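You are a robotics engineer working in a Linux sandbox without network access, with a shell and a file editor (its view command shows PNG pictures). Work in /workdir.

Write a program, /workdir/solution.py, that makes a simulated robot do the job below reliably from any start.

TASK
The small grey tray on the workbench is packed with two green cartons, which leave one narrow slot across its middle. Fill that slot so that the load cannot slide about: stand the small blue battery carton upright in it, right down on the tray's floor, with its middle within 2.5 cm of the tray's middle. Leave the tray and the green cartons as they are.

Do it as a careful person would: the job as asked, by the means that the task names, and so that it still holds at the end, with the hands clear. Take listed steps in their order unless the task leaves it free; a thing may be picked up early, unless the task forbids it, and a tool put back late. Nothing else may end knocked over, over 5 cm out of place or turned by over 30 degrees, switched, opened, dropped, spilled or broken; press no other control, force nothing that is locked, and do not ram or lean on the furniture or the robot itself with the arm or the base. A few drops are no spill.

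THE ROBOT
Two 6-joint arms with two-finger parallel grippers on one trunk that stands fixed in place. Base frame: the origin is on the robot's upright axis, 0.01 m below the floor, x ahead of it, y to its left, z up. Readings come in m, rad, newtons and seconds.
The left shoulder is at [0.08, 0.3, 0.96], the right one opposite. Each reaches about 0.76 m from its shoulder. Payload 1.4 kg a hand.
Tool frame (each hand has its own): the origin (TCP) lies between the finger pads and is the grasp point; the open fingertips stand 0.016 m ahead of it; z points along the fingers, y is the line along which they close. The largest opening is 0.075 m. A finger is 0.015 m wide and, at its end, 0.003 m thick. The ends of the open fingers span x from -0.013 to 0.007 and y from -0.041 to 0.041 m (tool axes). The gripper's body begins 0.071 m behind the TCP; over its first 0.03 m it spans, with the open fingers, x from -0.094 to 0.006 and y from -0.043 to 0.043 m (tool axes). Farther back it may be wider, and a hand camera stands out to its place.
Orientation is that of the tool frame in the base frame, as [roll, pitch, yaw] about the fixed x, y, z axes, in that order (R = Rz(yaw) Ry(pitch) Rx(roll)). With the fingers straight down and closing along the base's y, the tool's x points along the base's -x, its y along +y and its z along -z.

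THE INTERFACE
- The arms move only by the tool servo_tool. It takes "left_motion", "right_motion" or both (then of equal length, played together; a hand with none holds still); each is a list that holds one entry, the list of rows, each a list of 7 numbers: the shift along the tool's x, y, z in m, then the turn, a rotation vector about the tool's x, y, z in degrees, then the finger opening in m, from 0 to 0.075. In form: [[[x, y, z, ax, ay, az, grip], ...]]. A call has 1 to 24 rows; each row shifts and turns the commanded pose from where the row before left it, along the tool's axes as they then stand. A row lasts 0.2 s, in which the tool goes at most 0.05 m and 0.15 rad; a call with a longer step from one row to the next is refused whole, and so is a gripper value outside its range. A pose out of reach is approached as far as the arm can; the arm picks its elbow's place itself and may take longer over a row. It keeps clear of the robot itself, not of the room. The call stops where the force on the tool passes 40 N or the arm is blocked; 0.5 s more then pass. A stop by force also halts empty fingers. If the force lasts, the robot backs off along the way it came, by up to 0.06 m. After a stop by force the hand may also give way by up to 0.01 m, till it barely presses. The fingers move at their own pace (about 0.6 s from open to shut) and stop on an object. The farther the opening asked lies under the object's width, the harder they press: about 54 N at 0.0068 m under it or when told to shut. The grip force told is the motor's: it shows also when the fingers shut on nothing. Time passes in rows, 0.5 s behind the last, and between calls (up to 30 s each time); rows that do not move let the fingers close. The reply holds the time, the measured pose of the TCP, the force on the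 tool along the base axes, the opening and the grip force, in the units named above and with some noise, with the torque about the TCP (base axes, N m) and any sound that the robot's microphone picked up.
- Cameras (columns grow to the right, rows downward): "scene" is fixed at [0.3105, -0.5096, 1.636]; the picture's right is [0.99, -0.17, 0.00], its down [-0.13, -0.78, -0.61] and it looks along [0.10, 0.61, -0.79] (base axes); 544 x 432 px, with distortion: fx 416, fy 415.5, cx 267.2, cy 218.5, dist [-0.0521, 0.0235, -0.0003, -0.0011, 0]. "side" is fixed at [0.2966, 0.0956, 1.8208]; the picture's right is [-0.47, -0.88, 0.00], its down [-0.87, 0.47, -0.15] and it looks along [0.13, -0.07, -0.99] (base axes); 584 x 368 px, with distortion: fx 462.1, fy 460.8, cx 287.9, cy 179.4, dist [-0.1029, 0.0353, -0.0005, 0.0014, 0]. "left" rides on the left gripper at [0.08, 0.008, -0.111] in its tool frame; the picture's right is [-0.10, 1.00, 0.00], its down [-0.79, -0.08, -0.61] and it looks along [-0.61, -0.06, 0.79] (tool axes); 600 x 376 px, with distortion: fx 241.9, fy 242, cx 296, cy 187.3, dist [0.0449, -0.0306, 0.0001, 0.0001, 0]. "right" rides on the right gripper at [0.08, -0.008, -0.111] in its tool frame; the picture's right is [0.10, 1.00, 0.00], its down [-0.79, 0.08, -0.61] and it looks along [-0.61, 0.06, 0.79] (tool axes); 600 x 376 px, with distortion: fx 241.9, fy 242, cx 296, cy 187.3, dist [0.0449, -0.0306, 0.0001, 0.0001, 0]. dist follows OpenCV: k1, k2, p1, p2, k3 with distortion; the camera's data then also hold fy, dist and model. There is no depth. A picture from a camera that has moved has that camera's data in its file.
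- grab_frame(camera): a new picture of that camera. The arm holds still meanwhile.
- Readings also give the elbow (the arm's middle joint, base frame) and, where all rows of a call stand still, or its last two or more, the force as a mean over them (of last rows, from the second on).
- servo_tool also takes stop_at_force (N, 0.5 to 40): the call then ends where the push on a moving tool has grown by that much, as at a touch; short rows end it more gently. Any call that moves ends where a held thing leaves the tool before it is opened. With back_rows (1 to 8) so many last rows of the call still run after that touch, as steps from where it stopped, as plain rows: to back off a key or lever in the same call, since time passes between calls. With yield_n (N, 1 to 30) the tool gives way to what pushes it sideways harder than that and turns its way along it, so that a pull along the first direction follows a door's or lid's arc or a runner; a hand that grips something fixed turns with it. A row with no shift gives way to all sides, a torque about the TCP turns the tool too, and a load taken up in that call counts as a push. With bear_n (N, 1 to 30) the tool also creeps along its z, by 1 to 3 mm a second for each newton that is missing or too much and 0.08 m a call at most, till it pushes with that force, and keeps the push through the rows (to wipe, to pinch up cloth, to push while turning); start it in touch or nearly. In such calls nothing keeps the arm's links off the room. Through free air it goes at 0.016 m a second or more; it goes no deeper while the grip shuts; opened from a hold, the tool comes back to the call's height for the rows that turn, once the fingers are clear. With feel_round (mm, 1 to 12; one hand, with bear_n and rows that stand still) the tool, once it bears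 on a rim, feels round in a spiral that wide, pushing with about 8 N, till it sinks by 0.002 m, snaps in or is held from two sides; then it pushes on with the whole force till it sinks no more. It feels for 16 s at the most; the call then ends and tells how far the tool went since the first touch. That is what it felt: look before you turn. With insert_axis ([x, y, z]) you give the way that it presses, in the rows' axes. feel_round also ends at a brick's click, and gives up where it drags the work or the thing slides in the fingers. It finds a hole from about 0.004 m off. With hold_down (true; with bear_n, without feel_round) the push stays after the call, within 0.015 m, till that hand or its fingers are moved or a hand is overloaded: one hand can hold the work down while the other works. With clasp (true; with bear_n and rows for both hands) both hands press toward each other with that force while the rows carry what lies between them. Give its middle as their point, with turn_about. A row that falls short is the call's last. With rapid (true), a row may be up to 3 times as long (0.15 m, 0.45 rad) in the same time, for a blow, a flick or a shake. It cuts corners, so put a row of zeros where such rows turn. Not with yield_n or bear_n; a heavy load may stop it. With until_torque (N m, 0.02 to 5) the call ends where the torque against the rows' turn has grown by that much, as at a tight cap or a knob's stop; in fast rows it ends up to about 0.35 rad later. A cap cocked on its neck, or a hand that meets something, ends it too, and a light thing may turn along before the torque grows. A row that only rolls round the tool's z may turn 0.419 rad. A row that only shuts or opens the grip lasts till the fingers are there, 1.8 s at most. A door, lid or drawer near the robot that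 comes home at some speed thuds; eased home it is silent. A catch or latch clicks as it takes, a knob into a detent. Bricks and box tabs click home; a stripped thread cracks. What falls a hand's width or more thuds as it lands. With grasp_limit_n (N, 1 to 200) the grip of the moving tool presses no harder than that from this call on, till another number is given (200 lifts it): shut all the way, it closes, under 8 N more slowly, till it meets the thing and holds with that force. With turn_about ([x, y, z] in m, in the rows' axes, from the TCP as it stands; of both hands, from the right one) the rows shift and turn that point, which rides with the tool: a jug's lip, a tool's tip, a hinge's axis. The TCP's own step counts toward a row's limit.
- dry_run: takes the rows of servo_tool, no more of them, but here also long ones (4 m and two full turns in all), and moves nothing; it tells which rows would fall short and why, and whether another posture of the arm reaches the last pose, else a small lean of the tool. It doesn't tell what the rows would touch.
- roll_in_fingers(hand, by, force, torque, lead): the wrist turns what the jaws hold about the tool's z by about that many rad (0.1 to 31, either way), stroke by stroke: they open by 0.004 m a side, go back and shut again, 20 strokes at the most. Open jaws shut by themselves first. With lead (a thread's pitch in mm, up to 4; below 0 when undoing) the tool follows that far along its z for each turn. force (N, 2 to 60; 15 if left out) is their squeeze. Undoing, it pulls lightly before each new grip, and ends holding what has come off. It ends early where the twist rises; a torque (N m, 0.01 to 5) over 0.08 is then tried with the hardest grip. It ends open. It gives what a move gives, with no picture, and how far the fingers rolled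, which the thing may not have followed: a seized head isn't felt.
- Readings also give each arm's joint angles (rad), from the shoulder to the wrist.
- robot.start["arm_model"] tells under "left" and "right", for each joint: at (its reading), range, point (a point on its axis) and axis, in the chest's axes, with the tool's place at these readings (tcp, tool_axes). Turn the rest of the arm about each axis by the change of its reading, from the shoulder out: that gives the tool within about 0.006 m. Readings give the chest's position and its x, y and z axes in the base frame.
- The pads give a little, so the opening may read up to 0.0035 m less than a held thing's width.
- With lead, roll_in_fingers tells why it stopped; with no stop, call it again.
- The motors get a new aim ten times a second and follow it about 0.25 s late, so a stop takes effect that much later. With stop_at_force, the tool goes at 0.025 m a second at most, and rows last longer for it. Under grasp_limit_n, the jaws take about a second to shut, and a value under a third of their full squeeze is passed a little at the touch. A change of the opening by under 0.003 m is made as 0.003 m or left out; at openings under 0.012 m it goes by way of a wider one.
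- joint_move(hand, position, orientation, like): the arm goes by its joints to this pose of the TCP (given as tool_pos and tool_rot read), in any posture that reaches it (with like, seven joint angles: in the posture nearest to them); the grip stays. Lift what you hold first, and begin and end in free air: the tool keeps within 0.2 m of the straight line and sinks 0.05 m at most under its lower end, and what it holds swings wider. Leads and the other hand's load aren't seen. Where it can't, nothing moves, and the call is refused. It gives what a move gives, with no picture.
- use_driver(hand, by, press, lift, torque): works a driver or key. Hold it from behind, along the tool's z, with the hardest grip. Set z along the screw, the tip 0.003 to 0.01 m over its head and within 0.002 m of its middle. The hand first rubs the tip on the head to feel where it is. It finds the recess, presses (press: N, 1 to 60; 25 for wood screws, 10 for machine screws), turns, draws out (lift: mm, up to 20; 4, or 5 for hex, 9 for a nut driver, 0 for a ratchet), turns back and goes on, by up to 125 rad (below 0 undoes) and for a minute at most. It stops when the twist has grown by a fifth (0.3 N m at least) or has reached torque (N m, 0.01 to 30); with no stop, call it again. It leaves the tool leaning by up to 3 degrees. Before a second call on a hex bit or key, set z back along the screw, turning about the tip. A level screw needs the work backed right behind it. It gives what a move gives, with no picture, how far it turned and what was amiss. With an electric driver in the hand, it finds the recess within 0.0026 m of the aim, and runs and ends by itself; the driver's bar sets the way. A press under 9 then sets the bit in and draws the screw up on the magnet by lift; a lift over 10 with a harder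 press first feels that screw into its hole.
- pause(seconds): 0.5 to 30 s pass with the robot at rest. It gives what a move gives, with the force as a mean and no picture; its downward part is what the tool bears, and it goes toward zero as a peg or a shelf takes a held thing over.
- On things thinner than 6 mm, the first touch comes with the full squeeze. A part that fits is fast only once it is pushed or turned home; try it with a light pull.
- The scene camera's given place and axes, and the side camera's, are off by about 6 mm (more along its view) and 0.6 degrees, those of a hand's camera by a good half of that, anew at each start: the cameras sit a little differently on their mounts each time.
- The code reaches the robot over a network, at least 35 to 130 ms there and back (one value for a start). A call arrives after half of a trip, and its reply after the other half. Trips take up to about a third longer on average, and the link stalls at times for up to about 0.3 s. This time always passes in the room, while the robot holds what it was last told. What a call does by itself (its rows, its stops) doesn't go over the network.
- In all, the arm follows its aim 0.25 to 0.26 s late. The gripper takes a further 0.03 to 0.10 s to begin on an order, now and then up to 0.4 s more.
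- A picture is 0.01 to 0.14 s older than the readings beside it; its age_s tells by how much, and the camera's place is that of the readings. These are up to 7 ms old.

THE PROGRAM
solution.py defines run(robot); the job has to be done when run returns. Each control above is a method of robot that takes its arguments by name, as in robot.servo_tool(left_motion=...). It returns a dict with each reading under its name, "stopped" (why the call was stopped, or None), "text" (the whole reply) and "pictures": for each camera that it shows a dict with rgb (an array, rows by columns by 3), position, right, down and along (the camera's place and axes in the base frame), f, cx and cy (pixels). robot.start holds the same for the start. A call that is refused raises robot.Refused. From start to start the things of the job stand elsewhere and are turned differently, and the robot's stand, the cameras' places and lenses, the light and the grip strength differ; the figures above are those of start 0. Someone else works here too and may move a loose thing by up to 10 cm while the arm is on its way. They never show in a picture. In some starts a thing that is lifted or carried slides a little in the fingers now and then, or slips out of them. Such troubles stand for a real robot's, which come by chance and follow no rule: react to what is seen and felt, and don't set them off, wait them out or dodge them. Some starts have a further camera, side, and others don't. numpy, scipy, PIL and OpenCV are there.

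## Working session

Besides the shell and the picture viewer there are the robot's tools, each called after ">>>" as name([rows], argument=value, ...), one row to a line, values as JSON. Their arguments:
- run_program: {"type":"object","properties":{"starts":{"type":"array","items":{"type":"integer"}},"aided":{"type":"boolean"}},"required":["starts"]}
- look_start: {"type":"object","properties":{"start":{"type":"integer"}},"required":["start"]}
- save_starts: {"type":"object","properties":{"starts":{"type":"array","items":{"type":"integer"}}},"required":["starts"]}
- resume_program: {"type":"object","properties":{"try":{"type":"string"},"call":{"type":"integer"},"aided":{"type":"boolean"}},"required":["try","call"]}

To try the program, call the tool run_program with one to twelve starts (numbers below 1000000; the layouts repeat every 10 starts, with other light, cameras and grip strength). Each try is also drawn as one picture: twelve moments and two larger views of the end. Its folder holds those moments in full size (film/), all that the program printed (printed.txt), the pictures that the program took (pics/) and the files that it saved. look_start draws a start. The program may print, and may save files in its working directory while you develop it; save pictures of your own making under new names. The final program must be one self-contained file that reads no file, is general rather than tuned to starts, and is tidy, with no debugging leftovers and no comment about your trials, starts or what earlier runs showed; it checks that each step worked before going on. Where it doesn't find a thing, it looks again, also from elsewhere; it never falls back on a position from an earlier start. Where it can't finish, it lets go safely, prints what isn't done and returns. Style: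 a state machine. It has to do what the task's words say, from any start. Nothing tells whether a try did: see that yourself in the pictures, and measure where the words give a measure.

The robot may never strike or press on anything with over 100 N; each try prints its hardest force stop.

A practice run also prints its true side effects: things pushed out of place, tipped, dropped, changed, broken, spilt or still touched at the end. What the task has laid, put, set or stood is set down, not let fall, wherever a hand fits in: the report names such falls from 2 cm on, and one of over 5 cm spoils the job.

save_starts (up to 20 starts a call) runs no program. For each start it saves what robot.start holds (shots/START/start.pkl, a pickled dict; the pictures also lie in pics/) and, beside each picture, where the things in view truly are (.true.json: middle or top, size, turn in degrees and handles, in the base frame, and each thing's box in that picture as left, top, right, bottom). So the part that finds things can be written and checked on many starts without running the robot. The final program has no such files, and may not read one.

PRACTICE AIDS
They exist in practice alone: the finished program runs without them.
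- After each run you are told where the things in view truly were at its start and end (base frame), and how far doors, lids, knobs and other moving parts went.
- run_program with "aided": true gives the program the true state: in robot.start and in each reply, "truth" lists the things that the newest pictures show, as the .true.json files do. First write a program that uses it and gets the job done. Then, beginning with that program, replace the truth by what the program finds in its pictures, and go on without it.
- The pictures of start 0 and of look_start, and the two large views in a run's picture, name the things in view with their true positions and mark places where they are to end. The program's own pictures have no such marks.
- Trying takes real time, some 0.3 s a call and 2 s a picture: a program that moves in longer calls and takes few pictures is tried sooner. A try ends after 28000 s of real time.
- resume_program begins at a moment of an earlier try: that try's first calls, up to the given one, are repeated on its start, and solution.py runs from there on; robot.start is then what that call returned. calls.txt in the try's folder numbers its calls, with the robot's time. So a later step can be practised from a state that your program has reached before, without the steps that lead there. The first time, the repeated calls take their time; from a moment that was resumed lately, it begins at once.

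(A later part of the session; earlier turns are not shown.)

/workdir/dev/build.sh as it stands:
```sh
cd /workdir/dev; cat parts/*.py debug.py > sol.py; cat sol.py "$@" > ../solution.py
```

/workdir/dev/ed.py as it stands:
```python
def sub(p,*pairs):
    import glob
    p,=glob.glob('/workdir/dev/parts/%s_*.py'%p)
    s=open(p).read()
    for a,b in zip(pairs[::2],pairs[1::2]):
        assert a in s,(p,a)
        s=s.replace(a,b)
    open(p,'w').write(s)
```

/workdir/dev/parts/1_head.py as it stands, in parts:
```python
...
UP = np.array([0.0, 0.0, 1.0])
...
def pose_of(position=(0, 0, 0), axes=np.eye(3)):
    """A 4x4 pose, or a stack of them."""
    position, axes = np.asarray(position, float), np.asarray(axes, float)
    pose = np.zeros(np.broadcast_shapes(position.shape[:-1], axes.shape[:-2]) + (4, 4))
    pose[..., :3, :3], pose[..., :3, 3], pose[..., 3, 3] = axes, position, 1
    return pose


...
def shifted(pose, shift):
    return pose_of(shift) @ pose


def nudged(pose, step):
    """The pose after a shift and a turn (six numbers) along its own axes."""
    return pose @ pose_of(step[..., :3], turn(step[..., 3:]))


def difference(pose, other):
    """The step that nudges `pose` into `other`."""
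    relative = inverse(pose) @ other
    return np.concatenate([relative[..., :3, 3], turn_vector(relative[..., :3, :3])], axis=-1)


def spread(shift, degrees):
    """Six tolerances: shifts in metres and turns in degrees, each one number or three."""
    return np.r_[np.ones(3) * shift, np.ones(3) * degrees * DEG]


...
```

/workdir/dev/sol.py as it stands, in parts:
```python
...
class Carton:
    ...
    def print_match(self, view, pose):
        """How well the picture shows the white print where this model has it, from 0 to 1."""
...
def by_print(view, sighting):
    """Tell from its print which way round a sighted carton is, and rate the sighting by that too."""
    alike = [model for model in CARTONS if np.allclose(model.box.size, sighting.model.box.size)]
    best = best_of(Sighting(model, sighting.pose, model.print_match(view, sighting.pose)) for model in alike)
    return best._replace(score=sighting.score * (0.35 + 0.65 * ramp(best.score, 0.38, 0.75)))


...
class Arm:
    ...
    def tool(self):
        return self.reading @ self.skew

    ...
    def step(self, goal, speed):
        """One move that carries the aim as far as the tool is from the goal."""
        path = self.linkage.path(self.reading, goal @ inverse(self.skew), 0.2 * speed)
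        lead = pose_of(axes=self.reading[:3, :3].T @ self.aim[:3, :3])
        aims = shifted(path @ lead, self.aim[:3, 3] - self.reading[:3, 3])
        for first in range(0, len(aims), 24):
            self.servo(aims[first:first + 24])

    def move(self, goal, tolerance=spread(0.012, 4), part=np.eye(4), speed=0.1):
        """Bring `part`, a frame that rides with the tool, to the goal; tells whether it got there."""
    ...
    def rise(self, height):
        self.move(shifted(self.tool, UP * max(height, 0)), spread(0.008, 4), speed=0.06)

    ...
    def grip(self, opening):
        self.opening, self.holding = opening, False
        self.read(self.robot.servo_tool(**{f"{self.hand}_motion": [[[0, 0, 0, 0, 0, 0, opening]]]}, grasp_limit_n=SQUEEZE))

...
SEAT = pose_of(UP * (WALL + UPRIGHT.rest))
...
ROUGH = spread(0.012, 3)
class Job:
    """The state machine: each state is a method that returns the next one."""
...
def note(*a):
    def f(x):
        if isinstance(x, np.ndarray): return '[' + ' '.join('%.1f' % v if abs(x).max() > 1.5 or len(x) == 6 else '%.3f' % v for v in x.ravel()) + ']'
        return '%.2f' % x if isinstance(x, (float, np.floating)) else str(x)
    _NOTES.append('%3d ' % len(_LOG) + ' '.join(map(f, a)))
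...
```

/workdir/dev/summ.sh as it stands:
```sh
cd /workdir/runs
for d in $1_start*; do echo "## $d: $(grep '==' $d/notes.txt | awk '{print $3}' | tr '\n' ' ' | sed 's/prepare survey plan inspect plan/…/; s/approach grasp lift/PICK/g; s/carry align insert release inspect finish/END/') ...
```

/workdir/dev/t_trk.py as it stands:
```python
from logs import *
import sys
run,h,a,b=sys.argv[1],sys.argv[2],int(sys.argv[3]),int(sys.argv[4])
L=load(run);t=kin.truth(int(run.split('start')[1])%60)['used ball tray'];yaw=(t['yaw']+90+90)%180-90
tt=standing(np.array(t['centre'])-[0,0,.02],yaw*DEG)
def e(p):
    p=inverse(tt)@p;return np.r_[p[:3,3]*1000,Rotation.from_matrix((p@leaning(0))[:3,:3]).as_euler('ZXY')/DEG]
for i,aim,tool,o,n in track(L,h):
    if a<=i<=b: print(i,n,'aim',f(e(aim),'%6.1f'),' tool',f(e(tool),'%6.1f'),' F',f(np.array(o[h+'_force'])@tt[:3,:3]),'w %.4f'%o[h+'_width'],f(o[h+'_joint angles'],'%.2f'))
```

>>> run_program(starts=[40,41,42,43,44,45,46,47,48,49])

```text
start 40: the program ran to its end; ended at 53 s after 48 calls; force stops 0; side effects: none; picture: runs/013_start40/film.png
truly, at the start (base frame, m): battery carton middle [0.543, 0.086, 0.896], turned 5.0 degrees; used ball tray top [0.521, 0.195, 0.872], turned 29.0 degrees; soap carton middle [0.482, 0.173, 0.886], turned 119.0 degrees; used ball tray middle [0.521, 0.195, 0.888], turned 29.0 degrees; soap carton middle [0.56, 0.216, 0.886], turned 119.0 degrees; green pulse sensor middle [0.72, 0.314, 0.875], turned -76.0 degrees; blue pulse sensor middle [0.715, 0.368, 0.875], turned -74.0 degrees; yellow pulse sensor middle [0.725, 0.259, 0.875], turned -73.0 degrees; red pulse sensor middle [0.71, 0.423, 0.875], turned -86.0 degrees; cable stirrup handle middle [0.849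, 0.356, 0.883], turned -85.0 degrees; one kilo vinyl dumbbell middle [0.77, 0.097, 0.895], turned -77.0 degrees; orange hand gripper handle middle [0.785, 0.498, 0.879], turned to -0.0 degrees (shut 0.0, open 24.0); red table tennis bat middle [0.841, -0.336, 0.879], turned -5.0 degrees
truly, at the end (base frame, m): battery carton middle [0.526, 0.192, 0.899], turned -62.0 degrees; used ball tray top [0.523, 0.194, 0.872], turned 28.0 degrees; soap carton middle [0.484, 0.173, 0.886], turned 118.0 degrees; used ball tray middle [0.523, 0.194, 0.888], turned 28.0 degrees; soap carton middle [0.562, 0.215, 0.886], turned 118.0 degrees; red pulse sensor middle [0.71, 0.423, 0.875], turned -86.0 degrees; blue pulse sensor middle [0.715, 0.368, 0.875], turned -74.0 degrees; green pulse sensor middle [0.72, 0.314, 0.875], turned -76.0 degrees
truly, parts that move: orange hand gripper handle turns from 0 (shut) to 24 (open) degrees: -0 at the start, -0 to -0 on the way, -0 at the end; bench scale hold key slides from 0 (shut) to 3 (open) mm: -0 at the start, -0 to -0 on the way, -0 at the end
Done: the battery carton stands in the slot.

start 41: the program ran to its end; ended at 58 s after 51 calls; force stops 0; side effects: none; picture: runs/013_start41/film.png
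truly, at the start (base frame, m): battery carton middle [0.529, -0.105, 0.879], turned 3.0 degrees; used ball tray top [0.498, 0.067, 0.855], turned -22.0 degrees; soap carton middle [0.457, 0.084, 0.869], turned 68.0 degrees; used ball tray middle [0.498, 0.067, 0.871], turned -22.0 degrees; soap carton middle [0.539, 0.05, 0.869], turned 68.0 degrees; blue pulse sensor middle [0.696, 0.307, 0.858], turned -76.0 degrees; red pulse sensor middle [0.693, 0.362, 0.858], turned -88.0 degrees; green pulse sensor middle [0.699, 0.252, 0.858], turned -78.0 degrees; yellow pulse sensor middle [0.702, 0.197, 0.858], turned -75.0 degrees; cable stirrup handle middle [0.83, 0.29, 0.866], turned -87.0 degrees; orange hand gripper handle middle [0.77, 0.435, 0.862], turned to -0.0 degrees (shut 0.0, open 24.0); red table tennis bat middle [0.797, -0.401, 0.862], turned -7.0 degrees; orange hand gripper middle [0.785, 0.483, 0.862], turned -82.0 degrees; one kilo vinyl dumbbell middle [0.742, 0.034, 0.878], turned -79.0 degrees; green tape roll middle [0.808, -0.152, 0.87], turned -87.0 degrees
truly, at the end (base frame, m): battery carton middle [0.499, 0.073, 0.882], turned 68.0 degrees; used ball tray top [0.498, 0.067, 0.855], turned -22.0 degrees; soap carton middle [0.457, 0.084, 0.869], turned 68.0 degrees; red pulse sensor middle [0.693, 0.362, 0.858], turned -88.0 degrees; blue pulse sensor middle [0.696, 0.307, 0.858], turned -76.0 degrees; used ball tray middle [0.498, 0.067, 0.871], turned -22.0 degrees
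truly, parts that move: orange hand gripper handle turns from 0 (shut) to 24 (open) degrees: -0 at the start, -0 to -0 on the way, -0 at the end; bench scale hold key slides from 0 (shut) to 3 (open) mm: -0 at the start, -0 to -0 on the way, -0 at the end; bench scale tare key slides from 0 (shut) to 3 (open) mm: -0 at the start, -0 to -0 on the way, -0 at the end
Done: the battery carton stands in the slot.

start 42: the program ran to its end; ended at 54 s after 47 calls; force stops 0; side effects: none; picture: runs/013_start42/film.png
truly, at the start (base frame, m): battery carton middle [0.481, -0.14, 0.882], turned 1.0 degrees; used ball tray top [0.526, 0.064, 0.858], turned 133.0 degrees; soap carton middle [0.496, 0.097, 0.873], turned -137.0 degrees; used ball tray middle [0.526, 0.064, 0.875], turned 133.0 degrees; blue pulse sensor middle [0.708, 0.285, 0.862], turned -78.0 degrees; red pulse sensor middle [0.707, 0.34, 0.862], turned -90.0 degrees; soap carton middle [0.556, 0.031, 0.873], turned -137.0 degrees; green pulse sensor middle [0.709, 0.23, 0.862], turned -80.0 degrees; yellow pulse sensor middle [0.71, 0.175, 0.862], turned -77.0 degrees; green tape roll middle [0.778, -0.179, 0.874], turned -89.0 degrees; red table tennis bat middle [0.781, -0.426, 0.866], turned -9.0 degrees; orange hand gripper handle middle [0.788, 0.41, 0.866], turned to -0.0 degrees (shut 0.0, open 24.0); cable stirrup handle middle [0.841, 0.262, 0.87], turned -89.0 degrees; orange hand gripper middle [0.804, 0.458, 0.866], turned -84.0 degrees
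truly, at the end (base frame, m): battery carton middle [0.534, 0.069, 0.885], turned 43.0 degrees; used ball tray top [0.526, 0.064, 0.858], turned 133.0 degrees; soap carton middle [0.496, 0.097, 0.873], turned -137.0 degrees; red pulse sensor middle [0.707, 0.34, 0.862], turned -90.0 degrees; blue pulse sensor middle [0.708, 0.285, 0.862], turned -78.0 degrees; used ball tray middle [0.526, 0.064, 0.875], turned 133.0 degrees
truly, parts that move: orange hand gripper handle turns from 0 (shut) to 24 (open) degrees: -0 at the start, -0 to -0 on the way, -0 at the end; bench scale hold key slides from 0 (shut) to 3 (open) mm: -0 at the start, -0 to -0 on the way, -0 at the end
Done: the battery carton stands in the slot.

start 43: the program ran to its end; ended at 65 s after 51 calls; force stops 0; side effects: none; picture: runs/013_start43/film.png
truly, at the start (base frame, m): battery carton middle [0.472, -0.141, 0.896], turned -1.0 degrees; used ball tray top [0.492, 0.109, 0.872], turned -85.0 degrees; soap carton middle [0.488, 0.153, 0.887], turned 5.0 degrees; used ball tray middle [0.492, 0.109, 0.889], turned -85.0 degrees; soap carton middle [0.496, 0.064, 0.887], turned 5.0 degrees; red pulse sensor middle [0.713, 0.312, 0.876], turned -92.0 degrees; blue pulse sensor middle [0.713, 0.257, 0.876], turned -80.0 degrees; green pulse sensor middle [0.712, 0.202, 0.876], turned -82.0 degrees; yellow pulse sensor middle [0.711, 0.147, 0.876], turned -79.0 degrees; orange hand gripper handle middle [0.796, 0.379, 0.88], turned to -0.0 degrees (shut 0.0, open 24.0); cable stirrup handle middle [0.845, 0.23, 0.884], turned -91.0 degrees; orange hand gripper middle [0.815, 0.427, 0.88], turned -86.0 degrees
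truly, at the end (base frame, m): battery carton middle [0.499, 0.112, 0.899], turned 4.0 degrees; used ball tray top [0.493, 0.11, 0.872], turned -85.0 degrees; soap carton middle [0.49, 0.155, 0.887], turned 5.0 degrees; used ball tray middle [0.493, 0.11, 0.889], turned -85.0 degrees; soap carton middle [0.497, 0.066, 0.887], turned 5.0 degrees; red pulse sensor middle [0.713, 0.312, 0.876], turned -92.0 degrees; blue pulse sensor middle [0.713, 0.257, 0.876], turned -80.0 degrees
truly, parts that move: orange hand gripper handle turns from 0 (shut) to 24 (open) degrees: -0 at the start, -0 to -0 on the way, -0 at the end; bench scale hold key slides from 0 (shut) to 3 (open) mm: -0 at the start, -0 to -0 on the way, -0 at the end
Done: the battery carton stands in the slot.

start 44: the program ran to its end; ended at 62 s after 50 calls; force stops 0; side effects: none; picture: runs/013_start44/film.png
truly, at the start (base frame, m): battery carton middle [0.459, -0.103, 0.893], turned -7.0 degrees; used ball tray top [0.554, 0.061, 0.869], turned 124.0 degrees; soap carton middle [0.53, 0.097, 0.884], turned -146.0 degrees; green tape roll middle [0.649, -0.261, 0.885], turned -97.0 degrees; used ball tray middle [0.554, 0.061, 0.886], turned 124.0 degrees; soap carton middle [0.579, 0.024, 0.884], turned -146.0 degrees; red pulse sensor middle [0.747, 0.252, 0.873], turned -97.0 degrees; blue pulse sensor middle [0.74, 0.197, 0.873], turned -86.0 degrees; green pulse sensor middle [0.734, 0.142, 0.873], turned -88.0 degrees; red table tennis bat middle [0.718, -0.518, 0.877], turned -17.0 degrees; yellow pulse sensor middle [0.728, 0.088, 0.873], turned -85.0 degrees; one kilo vinyl dumbbell middle [0.738, -0.08, 0.893], turned -89.0 degrees; orange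 hand gripper handle middle [0.836, 0.31, 0.877], turned to -0.0 degrees (shut 0.0, open 24.0)
truly, at the end (base frame, m): battery carton middle [0.559, 0.064, 0.896], turned 34.0 degrees; used ball tray top [0.554, 0.061, 0.869], turned 124.0 degrees; green tape roll middle [0.649, -0.261, 0.885], turned -97.0 degrees; soap carton middle [0.53, 0.097, 0.884], turned -146.0 degrees; red table tennis bat middle [0.718, -0.518, 0.877], turned -17.0 degrees
truly, parts that move: orange hand gripper handle turns from 0 (shut) to 24 (open) degrees: -0 at the start, -0 to -0 on the way, -0 at the end
Done: the battery carton stands in the slot.

start 45: the program ran to its end; ended at 75 s after 64 calls; force stops 0; side effects: none; picture: runs/013_start45/film.png
truly, at the start (base frame, m): battery carton middle [0.592, -0.042, 0.884], turned -2.0 degrees; used ball tray top [0.565, 0.192, 0.86], turned -49.0 degrees; soap carton middle [0.536, 0.225, 0.874], turned 41.0 degrees; used ball tray middle [0.565, 0.192, 0.876], turned -49.0 degrees; soap carton middle [0.594, 0.158, 0.874], turned 41.0 degrees; blue pulse sensor middle [0.762, 0.286, 0.863], turned -82.0 degrees; red pulse sensor middle [0.764, 0.341, 0.863], turned -93.0 degrees; green pulse sensor middle [0.76, 0.231, 0.863], turned -83.0 degrees; yellow pulse sensor middle [0.757, 0.176, 0.863], turned -80.0 degrees; red table tennis bat middle [0.795, -0.428, 0.867], turned -12.0 degrees; green tape roll middle [0.827, -0.182, 0.875], turned -92.0 degrees
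truly, at the end (base frame, m): battery carton middle [0.571, 0.193, 0.887], turned 41.0 degrees; used ball tray top [0.567, 0.192, 0.86], turned -49.0 degrees; soap carton middle [0.538, 0.225, 0.874], turned 41.0 degrees; used ball tray middle [0.567, 0.192, 0.876], turned -49.0 degrees; soap carton middle [0.597, 0.159, 0.874], turned 41.0 degrees
truly, parts that move: bench scale hold key slides from 0 (shut) to 3 (open) mm: -0 at the start, -0 to -0 on the way, -0 at the end; bench scale tare key slides from 0 (shut) to 3 (open) mm: -0 at the start, -0 to -0 on the way, -0 at the end; orange hand gripper handle turns from 0 (shut) to 24 (open) degrees: -0 at the start, -0 to -0 on the way, -0 at the end
Done: the battery carton stands in the slot.

start 46: the program ran to its end; ended at 53 s after 43 calls; force stops 0; side effects: none; picture: runs/013_start46/film.png
truly, at the start (base frame, m): battery carton middle [0.492, 0.02, 0.896], turned 4.0 degrees; used ball tray top [0.513, 0.156, 0.872], turned -50.0 degrees; soap carton middle [0.484, 0.19, 0.886], turned 40.0 degrees; used ball tray middle [0.513, 0.156, 0.888], turned -50.0 degrees; soap carton middle [0.541, 0.123, 0.886], turned 40.0 degrees; blue pulse sensor middle [0.726, 0.344, 0.875], turned -75.0 degrees; green pulse sensor middle [0.729, 0.289, 0.875], turned -77.0 degrees; red pulse sensor middle [0.722, 0.399, 0.875], turned -87.0 degrees; yellow pulse sensor middle [0.733, 0.235, 0.875], turned -74.0 degrees; cable stirrup handle middle [0.86, 0.329, 0.883], turned -86.0 degrees; orange hand gripper handle middle [0.799, 0.473, 0.879], turned to -0.0 degrees (shut 0.0, open 24.0); one kilo vinyl dumbbell middle [0.774, 0.072, 0.895], turned -78.0 degrees; red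 table tennis bat middle [0.835, -0.362, 0.879], turned -6.0 degrees
truly, at the end (base frame, m): battery carton middle [0.514, 0.158, 0.899], turned 40.0 degrees; used ball tray top [0.513, 0.156, 0.872], turned -50.0 degrees; soap carton middle [0.484, 0.19, 0.886], turned 40.0 degrees; used ball tray middle [0.513, 0.156, 0.888], turned -50.0 degrees; soap carton middle [0.542, 0.122, 0.886], turned 40.0 degrees; red pulse sensor middle [0.722, 0.399, 0.875], turned -87.0 degrees; blue pulse sensor middle [0.726, 0.344, 0.875], turned -75.0 degrees
truly, parts that move: orange hand gripper handle turns from 0 (shut) to 24 (open) degrees: -0 at the start, -0 to -0 on the way, -0 at the end
Done: the battery carton stands in the slot.

start 47: the program ran to its end; ended at 64 s after 48 calls; force stops 0; side effects: none; picture: runs/013_start47/film.png
truly, at the start (base frame, m): battery carton middle [0.539, 0.076, 0.882], turned 7.0 degrees; used ball tray top [0.542, 0.249, 0.858], turned -152.0 degrees; soap carton middle [0.503, 0.229, 0.873], turned -62.0 degrees; used ball tray middle [0.542, 0.249, 0.875], turned -152.0 degrees; soap carton middle [0.581, 0.27, 0.873], turned -62.0 degrees; green pulse sensor middle [0.719, 0.344, 0.862], turned -74.0 degrees; yellow pulse sensor middle [0.726, 0.289, 0.862], turned -72.0 degrees; blue pulse sensor middle [0.713, 0.398, 0.862], turned -73.0 degrees; red pulse sensor middle [0.707, 0.453, 0.862], turned -84.0 degrees; one kilo vinyl dumbbell middle [0.774, 0.128, 0.882], turned -75.0 degrees; cable stirrup handle middle [0.848, 0.389, 0.87], turned -83.0 degrees; green tape roll middle [0.758, -0.065, 0.874], turned -83.0 degrees; orange hand gripper handle middle [0.78, 0.53,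 0.866], turned to -0.0 degrees (shut 0.0, open 24.0)
truly, at the end (base frame, m): battery carton middle [0.544, 0.248, 0.885], turned -62.0 degrees; used ball tray top [0.542, 0.249, 0.858], turned -152.0 degrees; soap carton middle [0.503, 0.229, 0.873], turned -62.0 degrees; used ball tray middle [0.542, 0.249, 0.875], turned -152.0 degrees; soap carton middle [0.582, 0.27, 0.873], turned -62.0 degrees; red pulse sensor middle [0.707, 0.453, 0.862], turned -84.0 degrees; blue pulse sensor middle [0.713, 0.398, 0.862], turned -73.0 degrees; green pulse sensor middle [0.719, 0.344, 0.862], turned -74.0 degrees; yellow pulse sensor middle [0.726, 0.289, 0.862], turned -72.0 degrees
truly, parts that move: orange hand gripper handle turns from 0 (shut) to 24 (open) degrees: -0 at the start, -0 to -0 on the way, -0 at the end; bench scale hold key slides from 0 (shut) to 3 (open) mm: -0 at the start, -0 to -0 on the way, -0 at the end
Done: the battery carton stands in the slot.

start 48: the program ran to its end; ended at 51 s after 45 calls; force stops 0; side effects: none; picture: runs/013_start48/film.png
truly, at the start (base frame, m): battery carton middle [0.538, 0.025, 0.895], turned 1.0 degrees; used ball tray top [0.568, 0.204, 0.871], turned -60.0 degrees; soap carton middle [0.546, 0.243, 0.886], turned 30.0 degrees; used ball tray middle [0.568, 0.204, 0.888], turned -60.0 degrees; soap carton middle [0.59, 0.165, 0.886], turned 30.0 degrees; blue pulse sensor middle [0.742, 0.331, 0.875], turned -78.0 degrees; green pulse sensor middle [0.743, 0.276, 0.875], turned -80.0 degrees; red pulse sensor middle [0.741, 0.386, 0.875], turned -90.0 degrees; yellow pulse sensor middle [0.744, 0.221, 0.875], turned -77.0 degrees; green tape roll middle [0.715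, -0.135, 0.887], turned -89.0 degrees; red table tennis bat middle [0.817, -0.381, 0.878], turned -9.0 degrees; cable stirrup handle middle [0.875, 0.308, 0.883], turned -89.0 degrees
truly, at the end (base frame, m): battery carton middle [0.578, 0.206, 0.898], turned 30.0 degrees; used ball tray top [0.57, 0.204, 0.871], turned -60.0 degrees; soap carton middle [0.548, 0.243, 0.886], turned 30.0 degrees; used ball tray middle [0.57, 0.204, 0.888], turned -60.0 degrees; soap carton middle [0.592, 0.165, 0.886], turned 30.0 degrees; red pulse sensor middle [0.741, 0.386, 0.875], turned -90.0 degrees
truly, parts that move: bench scale hold key slides from 0 (shut) to 3 (open) mm: -0 at the start, -0 to -0 on the way, -0 at the end; orange hand gripper handle turns from 0 (shut) to 24 (open) degrees: -0 at the start, -0 to -0 on the way, -0 at the end
Done: the battery carton stands in the slot.

start 49: the program ran to its end; ended at 88 s after 68 calls; force stops 0; side effects: none; picture: runs/013_start49/film.png
truly, at the start (base frame, m): battery carton middle [0.595, -0.1, 0.885], turned 1.0 degrees; used ball tray top [0.555, 0.075, 0.861], turned 165.0 degrees; soap carton middle [0.512, 0.086, 0.876], turned -105.0 degrees; used ball tray middle [0.555, 0.075, 0.878], turned 165.0 degrees; soap carton middle [0.598, 0.063, 0.876], turned -105.0 degrees; blue pulse sensor middle [0.746, 0.299, 0.865], turned -78.0 degrees; red pulse sensor middle [0.745, 0.354, 0.865], turned -90.0 degrees; green pulse sensor middle [0.747, 0.244, 0.865], turned -80.0 degrees; yellow pulse sensor middle [0.748, 0.189, 0.865], turned -77.0 degrees; red table tennis bat middle [0.82, -0.412, 0.868], turned -9.0 degrees; cable stirrup handle middle [0.879,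 0.277, 0.873], turned -89.0 degrees; orange hand gripper handle middle [0.825, 0.424, 0.869], turned to -0.0 degrees (shut 0.0, open 24.0)
truly, at the end (base frame, m): battery carton middle [0.557, 0.077, 0.888], turned 75.0 degrees; used ball tray top [0.556, 0.075, 0.861], turned 165.0 degrees; soap carton middle [0.513, 0.087, 0.876], turned -105.0 degrees; used ball tray middle [0.556, 0.075, 0.878], turned 165.0 degrees; red pulse sensor middle [0.745, 0.354, 0.865], turned -90.0 degrees
truly, parts that move: orange hand gripper handle turns from 0 (shut) to 24 (open) degrees: -0 at the start, -0 to -0 on the way, -0 at the end; bench scale hold key slides from 0 (shut) to 3 (open) mm: -0 at the start, -0 to -0 on the way, -0 at the end; bench scale tare key slides from 0 (shut) to 3 (open) mm: -0 at the start, -0 to -0 on the way, -0 at the end
Done: the battery carton stands in the slot.
```

```bash
cd /workdir/dev && sh summ.sh 013; grep -hE "seen (tray|carton)" ../runs/013_*/notes.txt | awk '{printf "%s %s  ", $3,$4} END {print ""}'; for s in 42 48; do sed -n '/== align/,$p' ../runs/013_start$s/notes.txt | cut -c1-100 | grep -vE "carton|skew"; done; python3 t_trk.py 013_start42 right 32 44
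```

```text
## 013_start40: … PICK END  aligns 5
## 013_start41: … PICK END  aligns 6
## 013_start42: … PICK END  aligns 5
## 013_start43: … PICK carry align insert release inspect plan inspect finish  aligns 5
## 013_start44: … approach inspect plan inspect plan PICK END  aligns 4
 44 SLID 0.53 0.75 [0.0 -0.0 2.5 0.0 -4.1 0.0]
## 013_start45: … PICK get_clear let_go seek_carton plan inspect plan PICK END  aligns 5
 22 STUCK stopped in row 6 (left hand): the held thing left the tool; the commanded pose is now the 
 23 DROPPED [0.599 -0.036 0.992]
## 013_start46: … PICK END  aligns 4
## 013_start47: … PICK END  aligns 5
## 013_start48: … PICK END  aligns 5
## 013_start49: … PICK let_go seek_carton plan inspect plan PICK END  aligns 7
 22 DROPPED [0.598 -0.097 0.980]
tray 0.99  carton 0.95  tray 1.02  carton 1.03  tray 1.04  carton 0.99  tray 1.00  carton 0.92  tray 1.03  carton 0.95  tray 1.04  carton 1.00  tray 0.90  carton 0.88  tray 1.00  carton 0.93  tray 1.00  carton 0.99  tray 1.00  carton 1.01  
 24 == align
 25 edges 0.94 [0.5 -2.7 -0.1 -0.0 0.3 -0.3]
 25    ALIGN [-2.7 4.8 55.9 0.6 0.3 0.1] gap 25.55 room -2.84
 27 edges 0.99 [-1.5 -0.3 0.9 -0.1 -0.9 -0.0]
 27    ALIGN [-0.3 3.1 43.5 0.5 1.7 0.5] gap 12.44 room -1.31
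 29 edges 1.00 [-0.4 -0.6 -0.3 0.1 0.0 0.0]
 29    ALIGN [1.5 0.6 41.4 0.5 1.5 0.1] gap 10.50 room 1.34
 31 edges 0.98 [0.2 0.3 -0.4 -0.0 -0.0 0.0]
 31    ALIGN [2.1 -0.3 35.5 0.5 1.7 0.1] gap 4.46 room 1.69
 33 edges 0.98 [-0.3 0.1 0.2 0.1 -0.1 -0.0]
 33    ALIGN [2.1 -0.2 25.5 0.5 2.4 0.1] gap -5.91 room 1.74
 33 == insert
 34 lower 25.47 1.10
 35 lower 12.57 0.44
 36 lower 5.47 3.00
 37 lower 1.47 6.10
 39 edges 0.98 [0.4 0.2 0.7 -0.1 0.4 -0.1]
 39    INSERT True [9.0 -1.8 0.7 0.4 0.4 0.2]
 39 == release
 44 == inspect
 46 tray 0.99 [0.3 5.5 -3.3 0.7 0.0 0.1]
 46 seated? [6.1 -1.4 2.1] [-0.003 0.011 1.000]
 46 == finish
 47 cpu 6.28
 23 == align
 24 edges 0.99 [-0.4 -0.2 -1.0 0.1 0.2 -0.0]
 24    ALIGN [0.3 -2.0 61.9 -0.8 -0.5 0.0] gap 31.43 room 0.04
 26 edges 0.97 [-0.3 0.5 0.2 0.0 -0.4 0.0]
 26    ALIGN [1.1 -0.9 50.7 0.1 0.6 0.1] gap 20.35 room 1.04
 28 edges 0.97 [-0.3 -0.0 -0.4 -0.0 -0.0 0.0]
 28    ALIGN [2.3 1.4 33.8 1.3 1.9 0.4] gap 2.50 room 0.36
 30 edges 0.97 [0.2 -0.1 0.6 -0.0 -0.1 -0.1]
 30    ALIGN [4.2 -0.2 32.8 0.9 1.5 0.3] gap 1.72 room 1.64
 32 edges 0.97 [-0.1 -0.0 -0.0 0.0 -0.0 0.1]
 32    ALIGN [2.9 0.9 27.7 0.9 2.1 0.2] gap -3.63 room 1.00
 32 == insert
 33 lower 27.70 0.90
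 34 lower 14.60 1.26
 35 lower 7.10 1.10
 36 lower 1.20 6.40
 37 lower 0.60 6.60
 39 edges 0.97 [1.4 -1.4 0.3 -0.0 0.1 0.4]
 39    INSERT True [7.9 -2.0 0.9 -0.1 0.3 -0.1]
 39 == release
 42 == inspect
 44 tray 0.95 [-2.7 -0.6 -2.6 -0.2 0.8 -0.4]
 44 seated? [6.1 -2.7 1.4] [-0.006 -0.014 1.000]
 44 == finish
 45 cpu 6.00
32 2 aim    8.0   -3.5   80.0    2.4   -0.3  -45.0  tool    4.3   -1.8   80.7    2.4   -0.4  -44.4  F  -4.0   0.4  -0.3 w 0.0296 0.64 0.79 0.00 1.04 0.54 1.47 -0.11
34 3 aim    8.0   -3.5   66.0    2.4   -0.3  -45.0  tool    4.7   -1.8   67.8    2.4   -0.3  -44.3  F  -0.0   0.6   1.1 w 0.0296 0.64 0.80 0.00 1.08 0.49 1.47 -0.11
35 2 aim    8.0   -3.5   58.5    2.4   -0.3  -45.0  tool    5.8   -2.0   60.7    2.4   -0.4  -44.3  F   4.1  -0.5   2.0 w 0.0296 0.64 0.81 0.00 1.10 0.47 1.47 -0.11
36 2 aim    8.0   -3.5   51.5    2.4   -0.3  -45.0  tool    7.7   -2.4   56.7    2.4   -0.4  -45.0  F  -1.6   0.2  -0.3 w 0.0296 0.64 0.81 0.00 1.12 0.43 1.47 -0.11
37 2 aim    8.0   -3.5   44.5    2.4   -0.3  -45.0  tool   11.4   -2.6   55.8    2.4   -0.5  -46.1  F  -4.1   0.6   2.1 w 0.0296 0.64 0.81 0.00 1.13 0.40 1.47 -0.11
38 2 aim    8.0   -3.5   53.6    2.4   -0.3  -45.0  tool   10.6   -2.9   56.6    2.3   -0.5  -46.0  F  -6.1   1.5  -0.2 w 0.0296 0.64 0.81 0.00 1.13 0.41 1.47 -0.11
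40 1 aim    8.0   -3.5   53.6    2.4   -0.3  -45.0  tool   10.7   -1.9   56.6    2.4   -0.5  -46.0  F   0.4  -0.3   0.4 w 0.0476 0.64 0.81 0.00 1.13 0.41 1.47 -0.11
41 3 aim    8.0   -3.5   78.6    2.4   -0.3  -45.0  tool    7.6   -2.8   72.8    2.4   -0.3  -44.7  F   0.1   0.4  -0.9 w 0.0476 0.64 0.81 0.00 1.06 0.50 1.47 -0.11
42 1 aim   14.0   -3.3   84.6    2.4   -0.3  -45.0  tool   14.8   -3.1   93.2    2.3   -0.6  -46.2  F  -7.8   1.2  -0.9 w 0.0476 0.64 0.81 0.00 0.98 0.55 1.47 -0.11
43 2 aim    9.9   -3.4   73.0    2.4   -0.3  -45.0  tool   10.3   -2.9   75.4    2.4   -0.4  -45.1  F   3.8  -1.1   1.3 w 0.0476 0.64 0.81 0.00 1.04 0.51 1.47 -0.11
44 5 aim  -13.1   -4.6  119.5    2.4   -0.3  -45.0  tool  -11.0   -4.1  111.5    2.2   -0.4  -44.6  F   0.1   2.1  -1.2 w 0.0476 0.63 0.71 0.00 1.07 0.59 1.47 -0.12
```

```bash
cd /workdir/dev && sed -n '/== insert/,$p' ../runs/013_start43/notes.txt | cut -c1-120; grep -hE -A8 "== release" ../runs/013_*/notes.txt | grep -E "carton" | awk '{printf "%s ", $3} END {print ""}'; python3 logs.py 2 1 013_start43:$(sed -n '/== release/,$p' ../runs/013_start43/notes.txt | grep seated | awk '{print $1}' | paste -sd,)
```

```text
 36 == insert
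 37 lower 25.71 -1.10
 38 lower 10.61 1.70
 39 lower 5.31 2.70
 40 lower 1.01 6.30
 42 edges 0.92 [-0.2 2.6 1.1 0.0 0.1 -0.8]
 42    INSERT True [6.4 0.7 -0.2 -0.1 1.0 0.1]
 42 == release
 45 == inspect
 47 tray 0.99 [0.4 -2.2 -2.2 -0.3 0.3 1.0]
 47 skew [1.7 0.8 -1.7]
 47 carton 0.38 [511.2 125.9 906.3] up [0.110 -0.990 0.087] yaw 0.48
 47 carton 0.84 [499.9 116.0 905.6] up [0.016 -0.016 -1.000] yaw 3.60
 47 carton 0.72 [480.0 115.8 910.5] up [0.132 0.044 0.990] yaw 6.79
 47 carton 0.61 [527.8 119.2 896.4] up [-0.613 -0.055 -0.788] yaw 11.37
 47 seated? [3.8 0.9 1.3] [0.016 -0.016 -1.000]
 47 == plan
 47 plan left 42.00 18.00 [60.0 30.0 55.0] value 0.025 end 799 [0.450 0.300 0.904] [-1.000 0.000 0.000] 9
 48 == inspect
 50 tray 0.97 [-1.7 -4.4 -15.4 -0.9 2.0 1.9]
 50 skew [-0.8 -2.0 0.5]
 50 carton 0.49 [521.8 113.8 884.8] up [0.035 0.003 0.999] yaw -173.37
 50 carton 0.84 [497.2 114.2 896.9] up [-0.014 -0.007 1.000] yaw 3.85
 50 carton 0.79 [504.2 113.0 893.6] up [-0.002 -0.053 0.999] yaw 4.53
 50 carton 0.69 [480.8 112.1 903.1] up [0.108 -0.079 0.991] yaw 1.37
 50 seated? [-2.0 1.5 4.2] [-0.014 -0.007 1.000]
 50 == finish
 51 cpu 10.90
0.56 0.94 0.56 0.92 0.67 0.98 0.38 0.84 0.72 0.61 0.63 0.91 0.45 1.03 0.45 0.90 0.44 0.70 0.77 0.64 0.72 1.01 0.53 0.86 
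```

View /tmp/a.png

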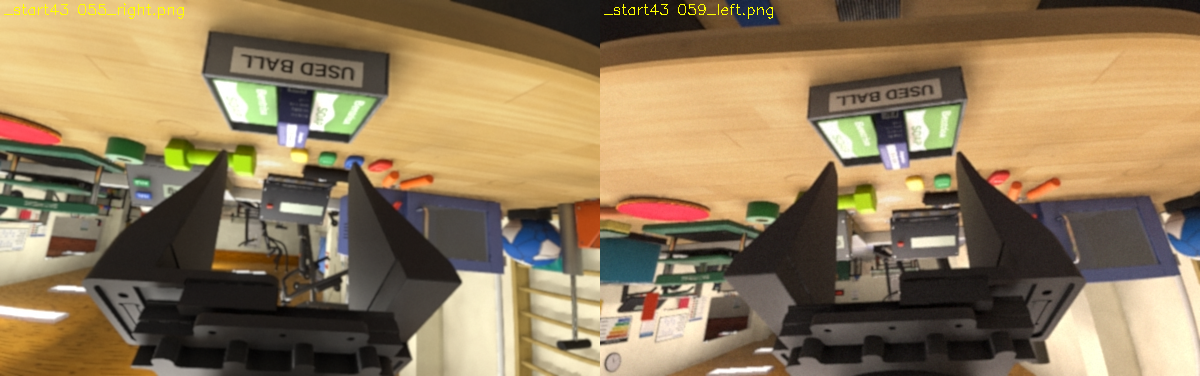

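```bash
cd /workdir/dev && python3 - <<'EOF'
from ed import sub
sub(3,'''        self.move(shifted(self.tool, UP * max(height, 0)), spread(0.008, 4), speed=0.06)
''','''        goal = shifted(self.tool, UP * height)
        for _ in range(3):
            if self.tool[2, 3] < goal[2, 3] - 0.01:
                self.step(shifted(self.tool, UP * (goal - self.tool)[2, 3]), 0.06)
''')
sub(3,'''        goal = shifted(self.tool, UP * height)
        for _ in range(3):
            if self.tool[2, 3] < goal[2, 3] - 0.01:
                self.step(shifted(self.tool, UP * (goal - self.tool)[2, 3]), 0.06)
''','''        top = self.tool[2, 3] + height
        for _ in range(2):
            if self.tool[2, 3] < top - 0.012:
                self.step(shifted(self.tool, UP * (top - self.tool[2, 3])), 0.06)
''')
sub(2,'''def by_print(view, sighting):
    """Tell from its print which way round a sighted carton is, and rate the sighting by that too."""
''','''def by_print(view, sighting, trust=0.0):
    """Tell from its print which way round a sighted carton is, and rate the sighting by that too.

    `trust` favours the way round that the sighting has already.
    """
''','''model.print_match(view, sighting.pose)) for model in alike)''','''model.print_match(view, sighting.pose) + trust * (model is sighting.model))
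                   for model in alike)''')
sub(5,'''self.carton, ROUGH)))''','''self.carton, ROUGH), trust=0.15))''','arm.rise(0.025)','arm.rise(0.03)')
EOF
cat > fault.py <<'EOF'

def _FAULT(robot):
    g = np.random.default_rng(int(robot.start['pictures']['scene']['rgb'].sum()) + _SEED)
    orig = Job.carry; done = []
    def carry(self):
        if done: return orig(self)
        done.append(1); arm = self.arm
        here = arm.tool @ self.held; there = self.tray @ SEAT @ pose_of(UP * 0.062)
        share = g.uniform(*_SHARE)
        goal = nudged(nudged(here, difference(here, there) * share), g.uniform(-1, 1, 6) * _JIT)
        arm.move(goal, part=self.held)
        note('FAULT', share)
        arm.grip(0.05); arm.rise(0.02); arm.grip(0)
        raise Dropped
    Job.carry = carry
EOF
echo "_SEED=1;_SHARE=(0,.5);_JIT=spread([.02,.02,.003],[35,20,25])" > cfg.py; sh build.sh fault.py cfg.py
```

```text
(no output)
```

>>> run_program(starts=[51,52,53,55,57,58])

```text
start 51: the program ran to its end; ended at 97 s after 74 calls; force stops 0; side effects: none; picture: runs/014_start51/film.png
truly, at the start (base frame, m): battery carton middle [0.529, -0.105, 0.882], turned 3.0 degrees; used ball tray top [0.498, 0.067, 0.858], turned -22.0 degrees; soap carton middle [0.457, 0.084, 0.873], turned 68.0 degrees; used ball tray middle [0.498, 0.067, 0.875], turned -22.0 degrees; soap carton middle [0.539, 0.05, 0.873], turned 68.0 degrees; blue pulse sensor middle [0.696, 0.307, 0.862], turned -76.0 degrees; red pulse sensor middle [0.693, 0.362, 0.862], turned -88.0 degrees; green pulse sensor middle [0.699, 0.252, 0.862], turned -78.0 degrees; yellow pulse sensor middle [0.702, 0.197, 0.862], turned -75.0 degrees; cable stirrup handle middle [0.83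, 0.29, 0.87], turned -87.0 degrees; orange hand gripper handle middle [0.77, 0.435, 0.866], turned to -0.0 degrees (shut 0.0, open 24.0); red table tennis bat middle [0.797, -0.401, 0.866], turned -7.0 degrees; orange hand gripper middle [0.785, 0.483, 0.866], turned -82.0 degrees; one kilo vinyl dumbbell middle [0.742, 0.034, 0.882], turned -79.0 degrees; green tape roll middle [0.808, -0.152, 0.874], turned -87.0 degrees
truly, at the end (base frame, m): battery carton middle [0.503, 0.075, 0.885], turned 68.0 degrees; used ball tray top [0.5, 0.068, 0.858], turned -22.0 degrees; soap carton middle [0.459, 0.085, 0.873], turned 68.0 degrees; red pulse sensor middle [0.693, 0.362, 0.862], turned -88.0 degrees; blue pulse sensor middle [0.696, 0.307, 0.862], turned -76.0 degrees; used ball tray middle [0.5, 0.068, 0.875], turned -22.0 degrees; green pulse sensor middle [0.699, 0.252, 0.862], turned -78.0 degrees
truly, parts that move: orange hand gripper handle turns from 0 (shut) to 24 (open) degrees: -0 at the start, -0 to -0 on the way, -0 at the end; bench scale hold key slides from 0 (shut) to 3 (open) mm: -0 at the start, -0 to -0 on the way, -0 at the end; bench scale tare key slides from 0 (shut) to 3 (open) mm: -0 at the start, -0 to -0 on the way, -0 at the end
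Done: the battery carton stands in the slot.

start 52: the program ran to its end; ended at 166 s after 121 calls; force stops 0; side effects: none; picture: runs/014_start52/film.png
truly, at the start (base frame, m): battery carton middle [0.481, -0.14, 0.894], turned 1.0 degrees; used ball tray top [0.526, 0.064, 0.869], turned 133.0 degrees; soap carton middle [0.496, 0.097, 0.884], turned -137.0 degrees; used ball tray middle [0.526, 0.064, 0.886], turned 133.0 degrees; blue pulse sensor middle [0.708, 0.285, 0.873], turned -78.0 degrees; red pulse sensor middle [0.707, 0.34, 0.873], turned -90.0 degrees; soap carton middle [0.556, 0.031, 0.884], turned -137.0 degrees; green pulse sensor middle [0.709, 0.23, 0.873], turned -80.0 degrees; yellow pulse sensor middle [0.71, 0.175, 0.873], turned -77.0 degrees; green tape roll middle [0.778, -0.179, 0.885], turned -89.0 degrees; red table tennis bat middle [0.781, -0.426, 0.877], turned -9.0 degrees; orange hand gripper handle middle [0.788, 0.41, 0.877], turned to -0.0 degrees (shut 0.0, open 24.0); cable stirrup handle middle [0.841, 0.262, 0.881], turned -89.0 degrees; orange hand gripper middle [0.804, 0.458, 0.877], turned -84.0 degrees
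truly, at the end (base frame, m): battery carton middle [0.532, 0.07, 0.897], turned 43.0 degrees; used ball tray top [0.526, 0.064, 0.869], turned 133.0 degrees; soap carton middle [0.496, 0.097, 0.884], turned -137.0 degrees; red pulse sensor middle [0.707, 0.34, 0.873], turned -90.0 degrees; blue pulse sensor middle [0.708, 0.285, 0.873], turned -78.0 degrees; used ball tray middle [0.526, 0.064, 0.886], turned 133.0 degrees
truly, parts that move: orange hand gripper handle turns from 0 (shut) to 24 (open) degrees: -0 at the start, -0 to -0 on the way, -0 at the end; bench scale hold key slides from 0 (shut) to 3 (open) mm: -0 at the start, -0 to -0 on the way, -0 at the end; bench scale tare key slides from 0 (shut) to 3 (open) mm: -0 at the start, -0 to -0 on the way, -0 at the end
Done: the battery carton stands in the slot.

start 53: the program ran to its end; ended at 140 s after 109 calls; force stops 0; side effects: none; picture: runs/014_start53/film.png
truly, at the start (base frame, m): battery carton middle [0.472, -0.141, 0.889], turned -1.0 degrees; used ball tray top [0.492, 0.109, 0.865], turned -85.0 degrees; soap carton middle [0.488, 0.153, 0.88], turned 5.0 degrees; used ball tray middle [0.492, 0.109, 0.882], turned -85.0 degrees; soap carton middle [0.496, 0.064, 0.88], turned 5.0 degrees; red pulse sensor middle [0.713, 0.312, 0.869], turned -92.0 degrees; blue pulse sensor middle [0.713, 0.257, 0.869], turned -80.0 degrees; green pulse sensor middle [0.712, 0.202, 0.869], turned -82.0 degrees; yellow pulse sensor middle [0.711, 0.147, 0.869], turned -79.0 degrees; red table tennis bat middle [0.762, -0.456, 0.872], turned -11.0 degrees; orange hand gripper handle middle [0.796, 0.379, 0.873], turned to -0.0 degrees (shut 0.0, open 24.0);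 cable stirrup handle middle [0.845, 0.23, 0.877], turned -91.0 degrees; green tape roll middle [0.804, -0.209, 0.881], turned -91.0 degrees; orange hand gripper middle [0.815, 0.427, 0.873], turned -86.0 degrees; one kilo vinyl dumbbell middle [0.738, -0.018, 0.888], turned -83.0 degrees
truly, at the end (base frame, m): battery carton middle [0.492, 0.108, 0.892], turned 5.0 degrees; used ball tray top [0.493, 0.106, 0.865], turned -85.0 degrees; soap carton middle [0.489, 0.151, 0.88], turned 5.0 degrees; used ball tray middle [0.493, 0.106, 0.882], turned -85.0 degrees; soap carton middle [0.497, 0.062, 0.88], turned 5.0 degrees; red pulse sensor middle [0.713, 0.312, 0.869], turned -92.0 degrees
truly, parts that move: orange hand gripper handle turns from 0 (shut) to 24 (open) degrees: -0 at the start, -0 to -0 on the way, -0 at the end; bench scale hold key slides from 0 (shut) to 3 (open) mm: -0 at the start, -0 to -0 on the way, -0 at the end; bench scale tare key slides from 0 (shut) to 3 (open) mm: -0 at the start, -0 to -0 on the way, -0 at the end
Done: the battery carton stands in the slot.

start 55: the program ran to its end; ended at 200 s after 154 calls; force stops 0; side effects: none; picture: runs/014_start55/film.png
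truly, at the start (base frame, m): battery carton middle [0.592, -0.042, 0.885], turned -2.0 degrees; used ball tray top [0.565, 0.192, 0.861], turned -49.0 degrees; soap carton middle [0.536, 0.225, 0.876], turned 41.0 degrees; used ball tray middle [0.565, 0.192, 0.878], turned -49.0 degrees; soap carton middle [0.594, 0.158, 0.876], turned 41.0 degrees; blue pulse sensor middle [0.762, 0.286, 0.865], turned -82.0 degrees; red pulse sensor middle [0.764, 0.341, 0.865], turned -93.0 degrees; green pulse sensor middle [0.76, 0.231, 0.865], turned -83.0 degrees; yellow pulse sensor middle [0.757, 0.176, 0.865], turned -80.0 degrees; red table tennis bat middle [0.795, -0.428, 0.868], turned -12.0 degrees; green tape roll middle [0.827, -0.182, 0.877], turned -92.0 degrees
truly, at the end (base frame, m): battery carton middle [0.569, 0.192, 0.888], turned 41.0 degrees; used ball tray top [0.566, 0.191, 0.861], turned -49.0 degrees; soap carton middle [0.537, 0.225, 0.876], turned 41.0 degrees; used ball tray middle [0.566, 0.191, 0.878], turned -49.0 degrees; soap carton middle [0.595, 0.158, 0.876], turned 41.0 degrees
truly, parts that move: bench scale hold key slides from 0 (shut) to 3 (open) mm: -0 at the start, -0 to -0 on the way, -0 at the end; bench scale tare key slides from 0 (shut) to 3 (open) mm: -0 at the start, -0 to -0 on the way, -0 at the end; orange hand gripper handle turns from 0 (shut) to 24 (open) degrees: -0 at the start, -0 to -0 on the way, -0 at the end
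Done: the battery carton stands in the slot.

start 57: the program ran to its end; ended at 227 s after 191 calls; force stops 0; side effects: none; picture: runs/014_start57/film.png
truly, at the start (base frame, m): battery carton middle [0.539, 0.076, 0.879], turned 7.0 degrees; used ball tray top [0.542, 0.249, 0.855], turned -152.0 degrees; soap carton middle [0.503, 0.229, 0.87], turned -62.0 degrees; used ball tray middle [0.542, 0.249, 0.872], turned -152.0 degrees; soap carton middle [0.581, 0.27, 0.87], turned -62.0 degrees; green pulse sensor middle [0.719, 0.344, 0.859], turned -74.0 degrees; yellow pulse sensor middle [0.726, 0.289, 0.859], turned -72.0 degrees; blue pulse sensor middle [0.713, 0.398, 0.859], turned -73.0 degrees; red pulse sensor middle [0.707, 0.453, 0.859], turned -84.0 degrees; one kilo vinyl dumbbell middle [0.774, 0.128, 0.879], turned -75.0 degrees; cable stirrup handle middle [0.848, 0.389, 0.867], turned -83.0 degrees; green tape roll middle [0.758, -0.065, 0.871], turned -83.0 degrees; orange hand gripper handle middle [0.78, 0.53, 0.863], turned to -0.0 degrees (shut 0.0, open 24.0)
truly, at the end (base frame, m): battery carton middle [0.545, 0.247, 0.882], turned -63.0 degrees; used ball tray top [0.542, 0.25, 0.855], turned -153.0 degrees; soap carton middle [0.502, 0.229, 0.87], turned -63.0 degrees; used ball tray middle [0.542, 0.25, 0.872], turned -153.0 degrees; soap carton middle [0.581, 0.271, 0.87], turned -63.0 degrees; red pulse sensor middle [0.707, 0.453, 0.859], turned -84.0 degrees; blue pulse sensor middle [0.713, 0.398, 0.859], turned -73.0 degrees; green pulse sensor middle [0.719, 0.344, 0.859], turned -74.0 degrees; yellow pulse sensor middle [0.726, 0.289, 0.859], turned -72.0 degrees
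truly, parts that move: orange hand gripper handle turns from 0 (shut) to 24 (open) degrees: -0 at the start, -0 to -0 on the way, -0 at the end; bench scale hold key slides from 0 (shut) to 3 (open) mm: -0 at the start, -0 to -0 on the way, -0 at the end
Done: the battery carton stands in the slot.

start 58: the program ran to its end; ended at 82 s after 71 calls; force stops 0; side effects: none; picture: runs/014_start58/film.png
truly, at the start (base frame, m): battery carton middle [0.538, 0.025, 0.879], turned 1.0 degrees; used ball tray top [0.568, 0.204, 0.855], turned -60.0 degrees; soap carton middle [0.546, 0.243, 0.869], turned 30.0 degrees; used ball tray middle [0.568, 0.204, 0.871], turned -60.0 degrees; soap carton middle [0.59, 0.165, 0.869], turned 30.0 degrees; blue pulse sensor middle [0.742, 0.331, 0.858], turned -78.0 degrees; green pulse sensor middle [0.743, 0.276, 0.858], turned -80.0 degrees; red pulse sensor middle [0.741, 0.386, 0.858], turned -90.0 degrees; yellow pulse sensor middle [0.744, 0.221, 0.858], turned -77.0 degrees; green tape roll middle [0.715, -0.135, 0.87], turned -89.0 degrees; red table tennis bat middle [0.817, -0.381, 0.862], turned -9.0 degrees; cable stirrup handle middle [0.875, 0.308, 0.866], turned -89.0 degrees
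truly, at the end (base frame, m): battery carton middle [0.572, 0.206, 0.882], turned 30.0 degrees; used ball tray top [0.569, 0.204, 0.855], turned -60.0 degrees; soap carton middle [0.547, 0.243, 0.869], turned 30.0 degrees; used ball tray middle [0.569, 0.204, 0.871], turned -60.0 degrees; soap carton middle [0.591, 0.166, 0.869], turned 30.0 degrees
truly, parts that move: bench scale hold key slides from 0 (shut) to 3 (open) mm: -0 at the start, -0 to -0 on the way, -0 at the end; orange hand gripper handle turns from 0 (shut) to 24 (open) degrees: -0 at the start, -0 to -0 on the way, -0 at the end
Done: the battery carton stands in the slot.
```

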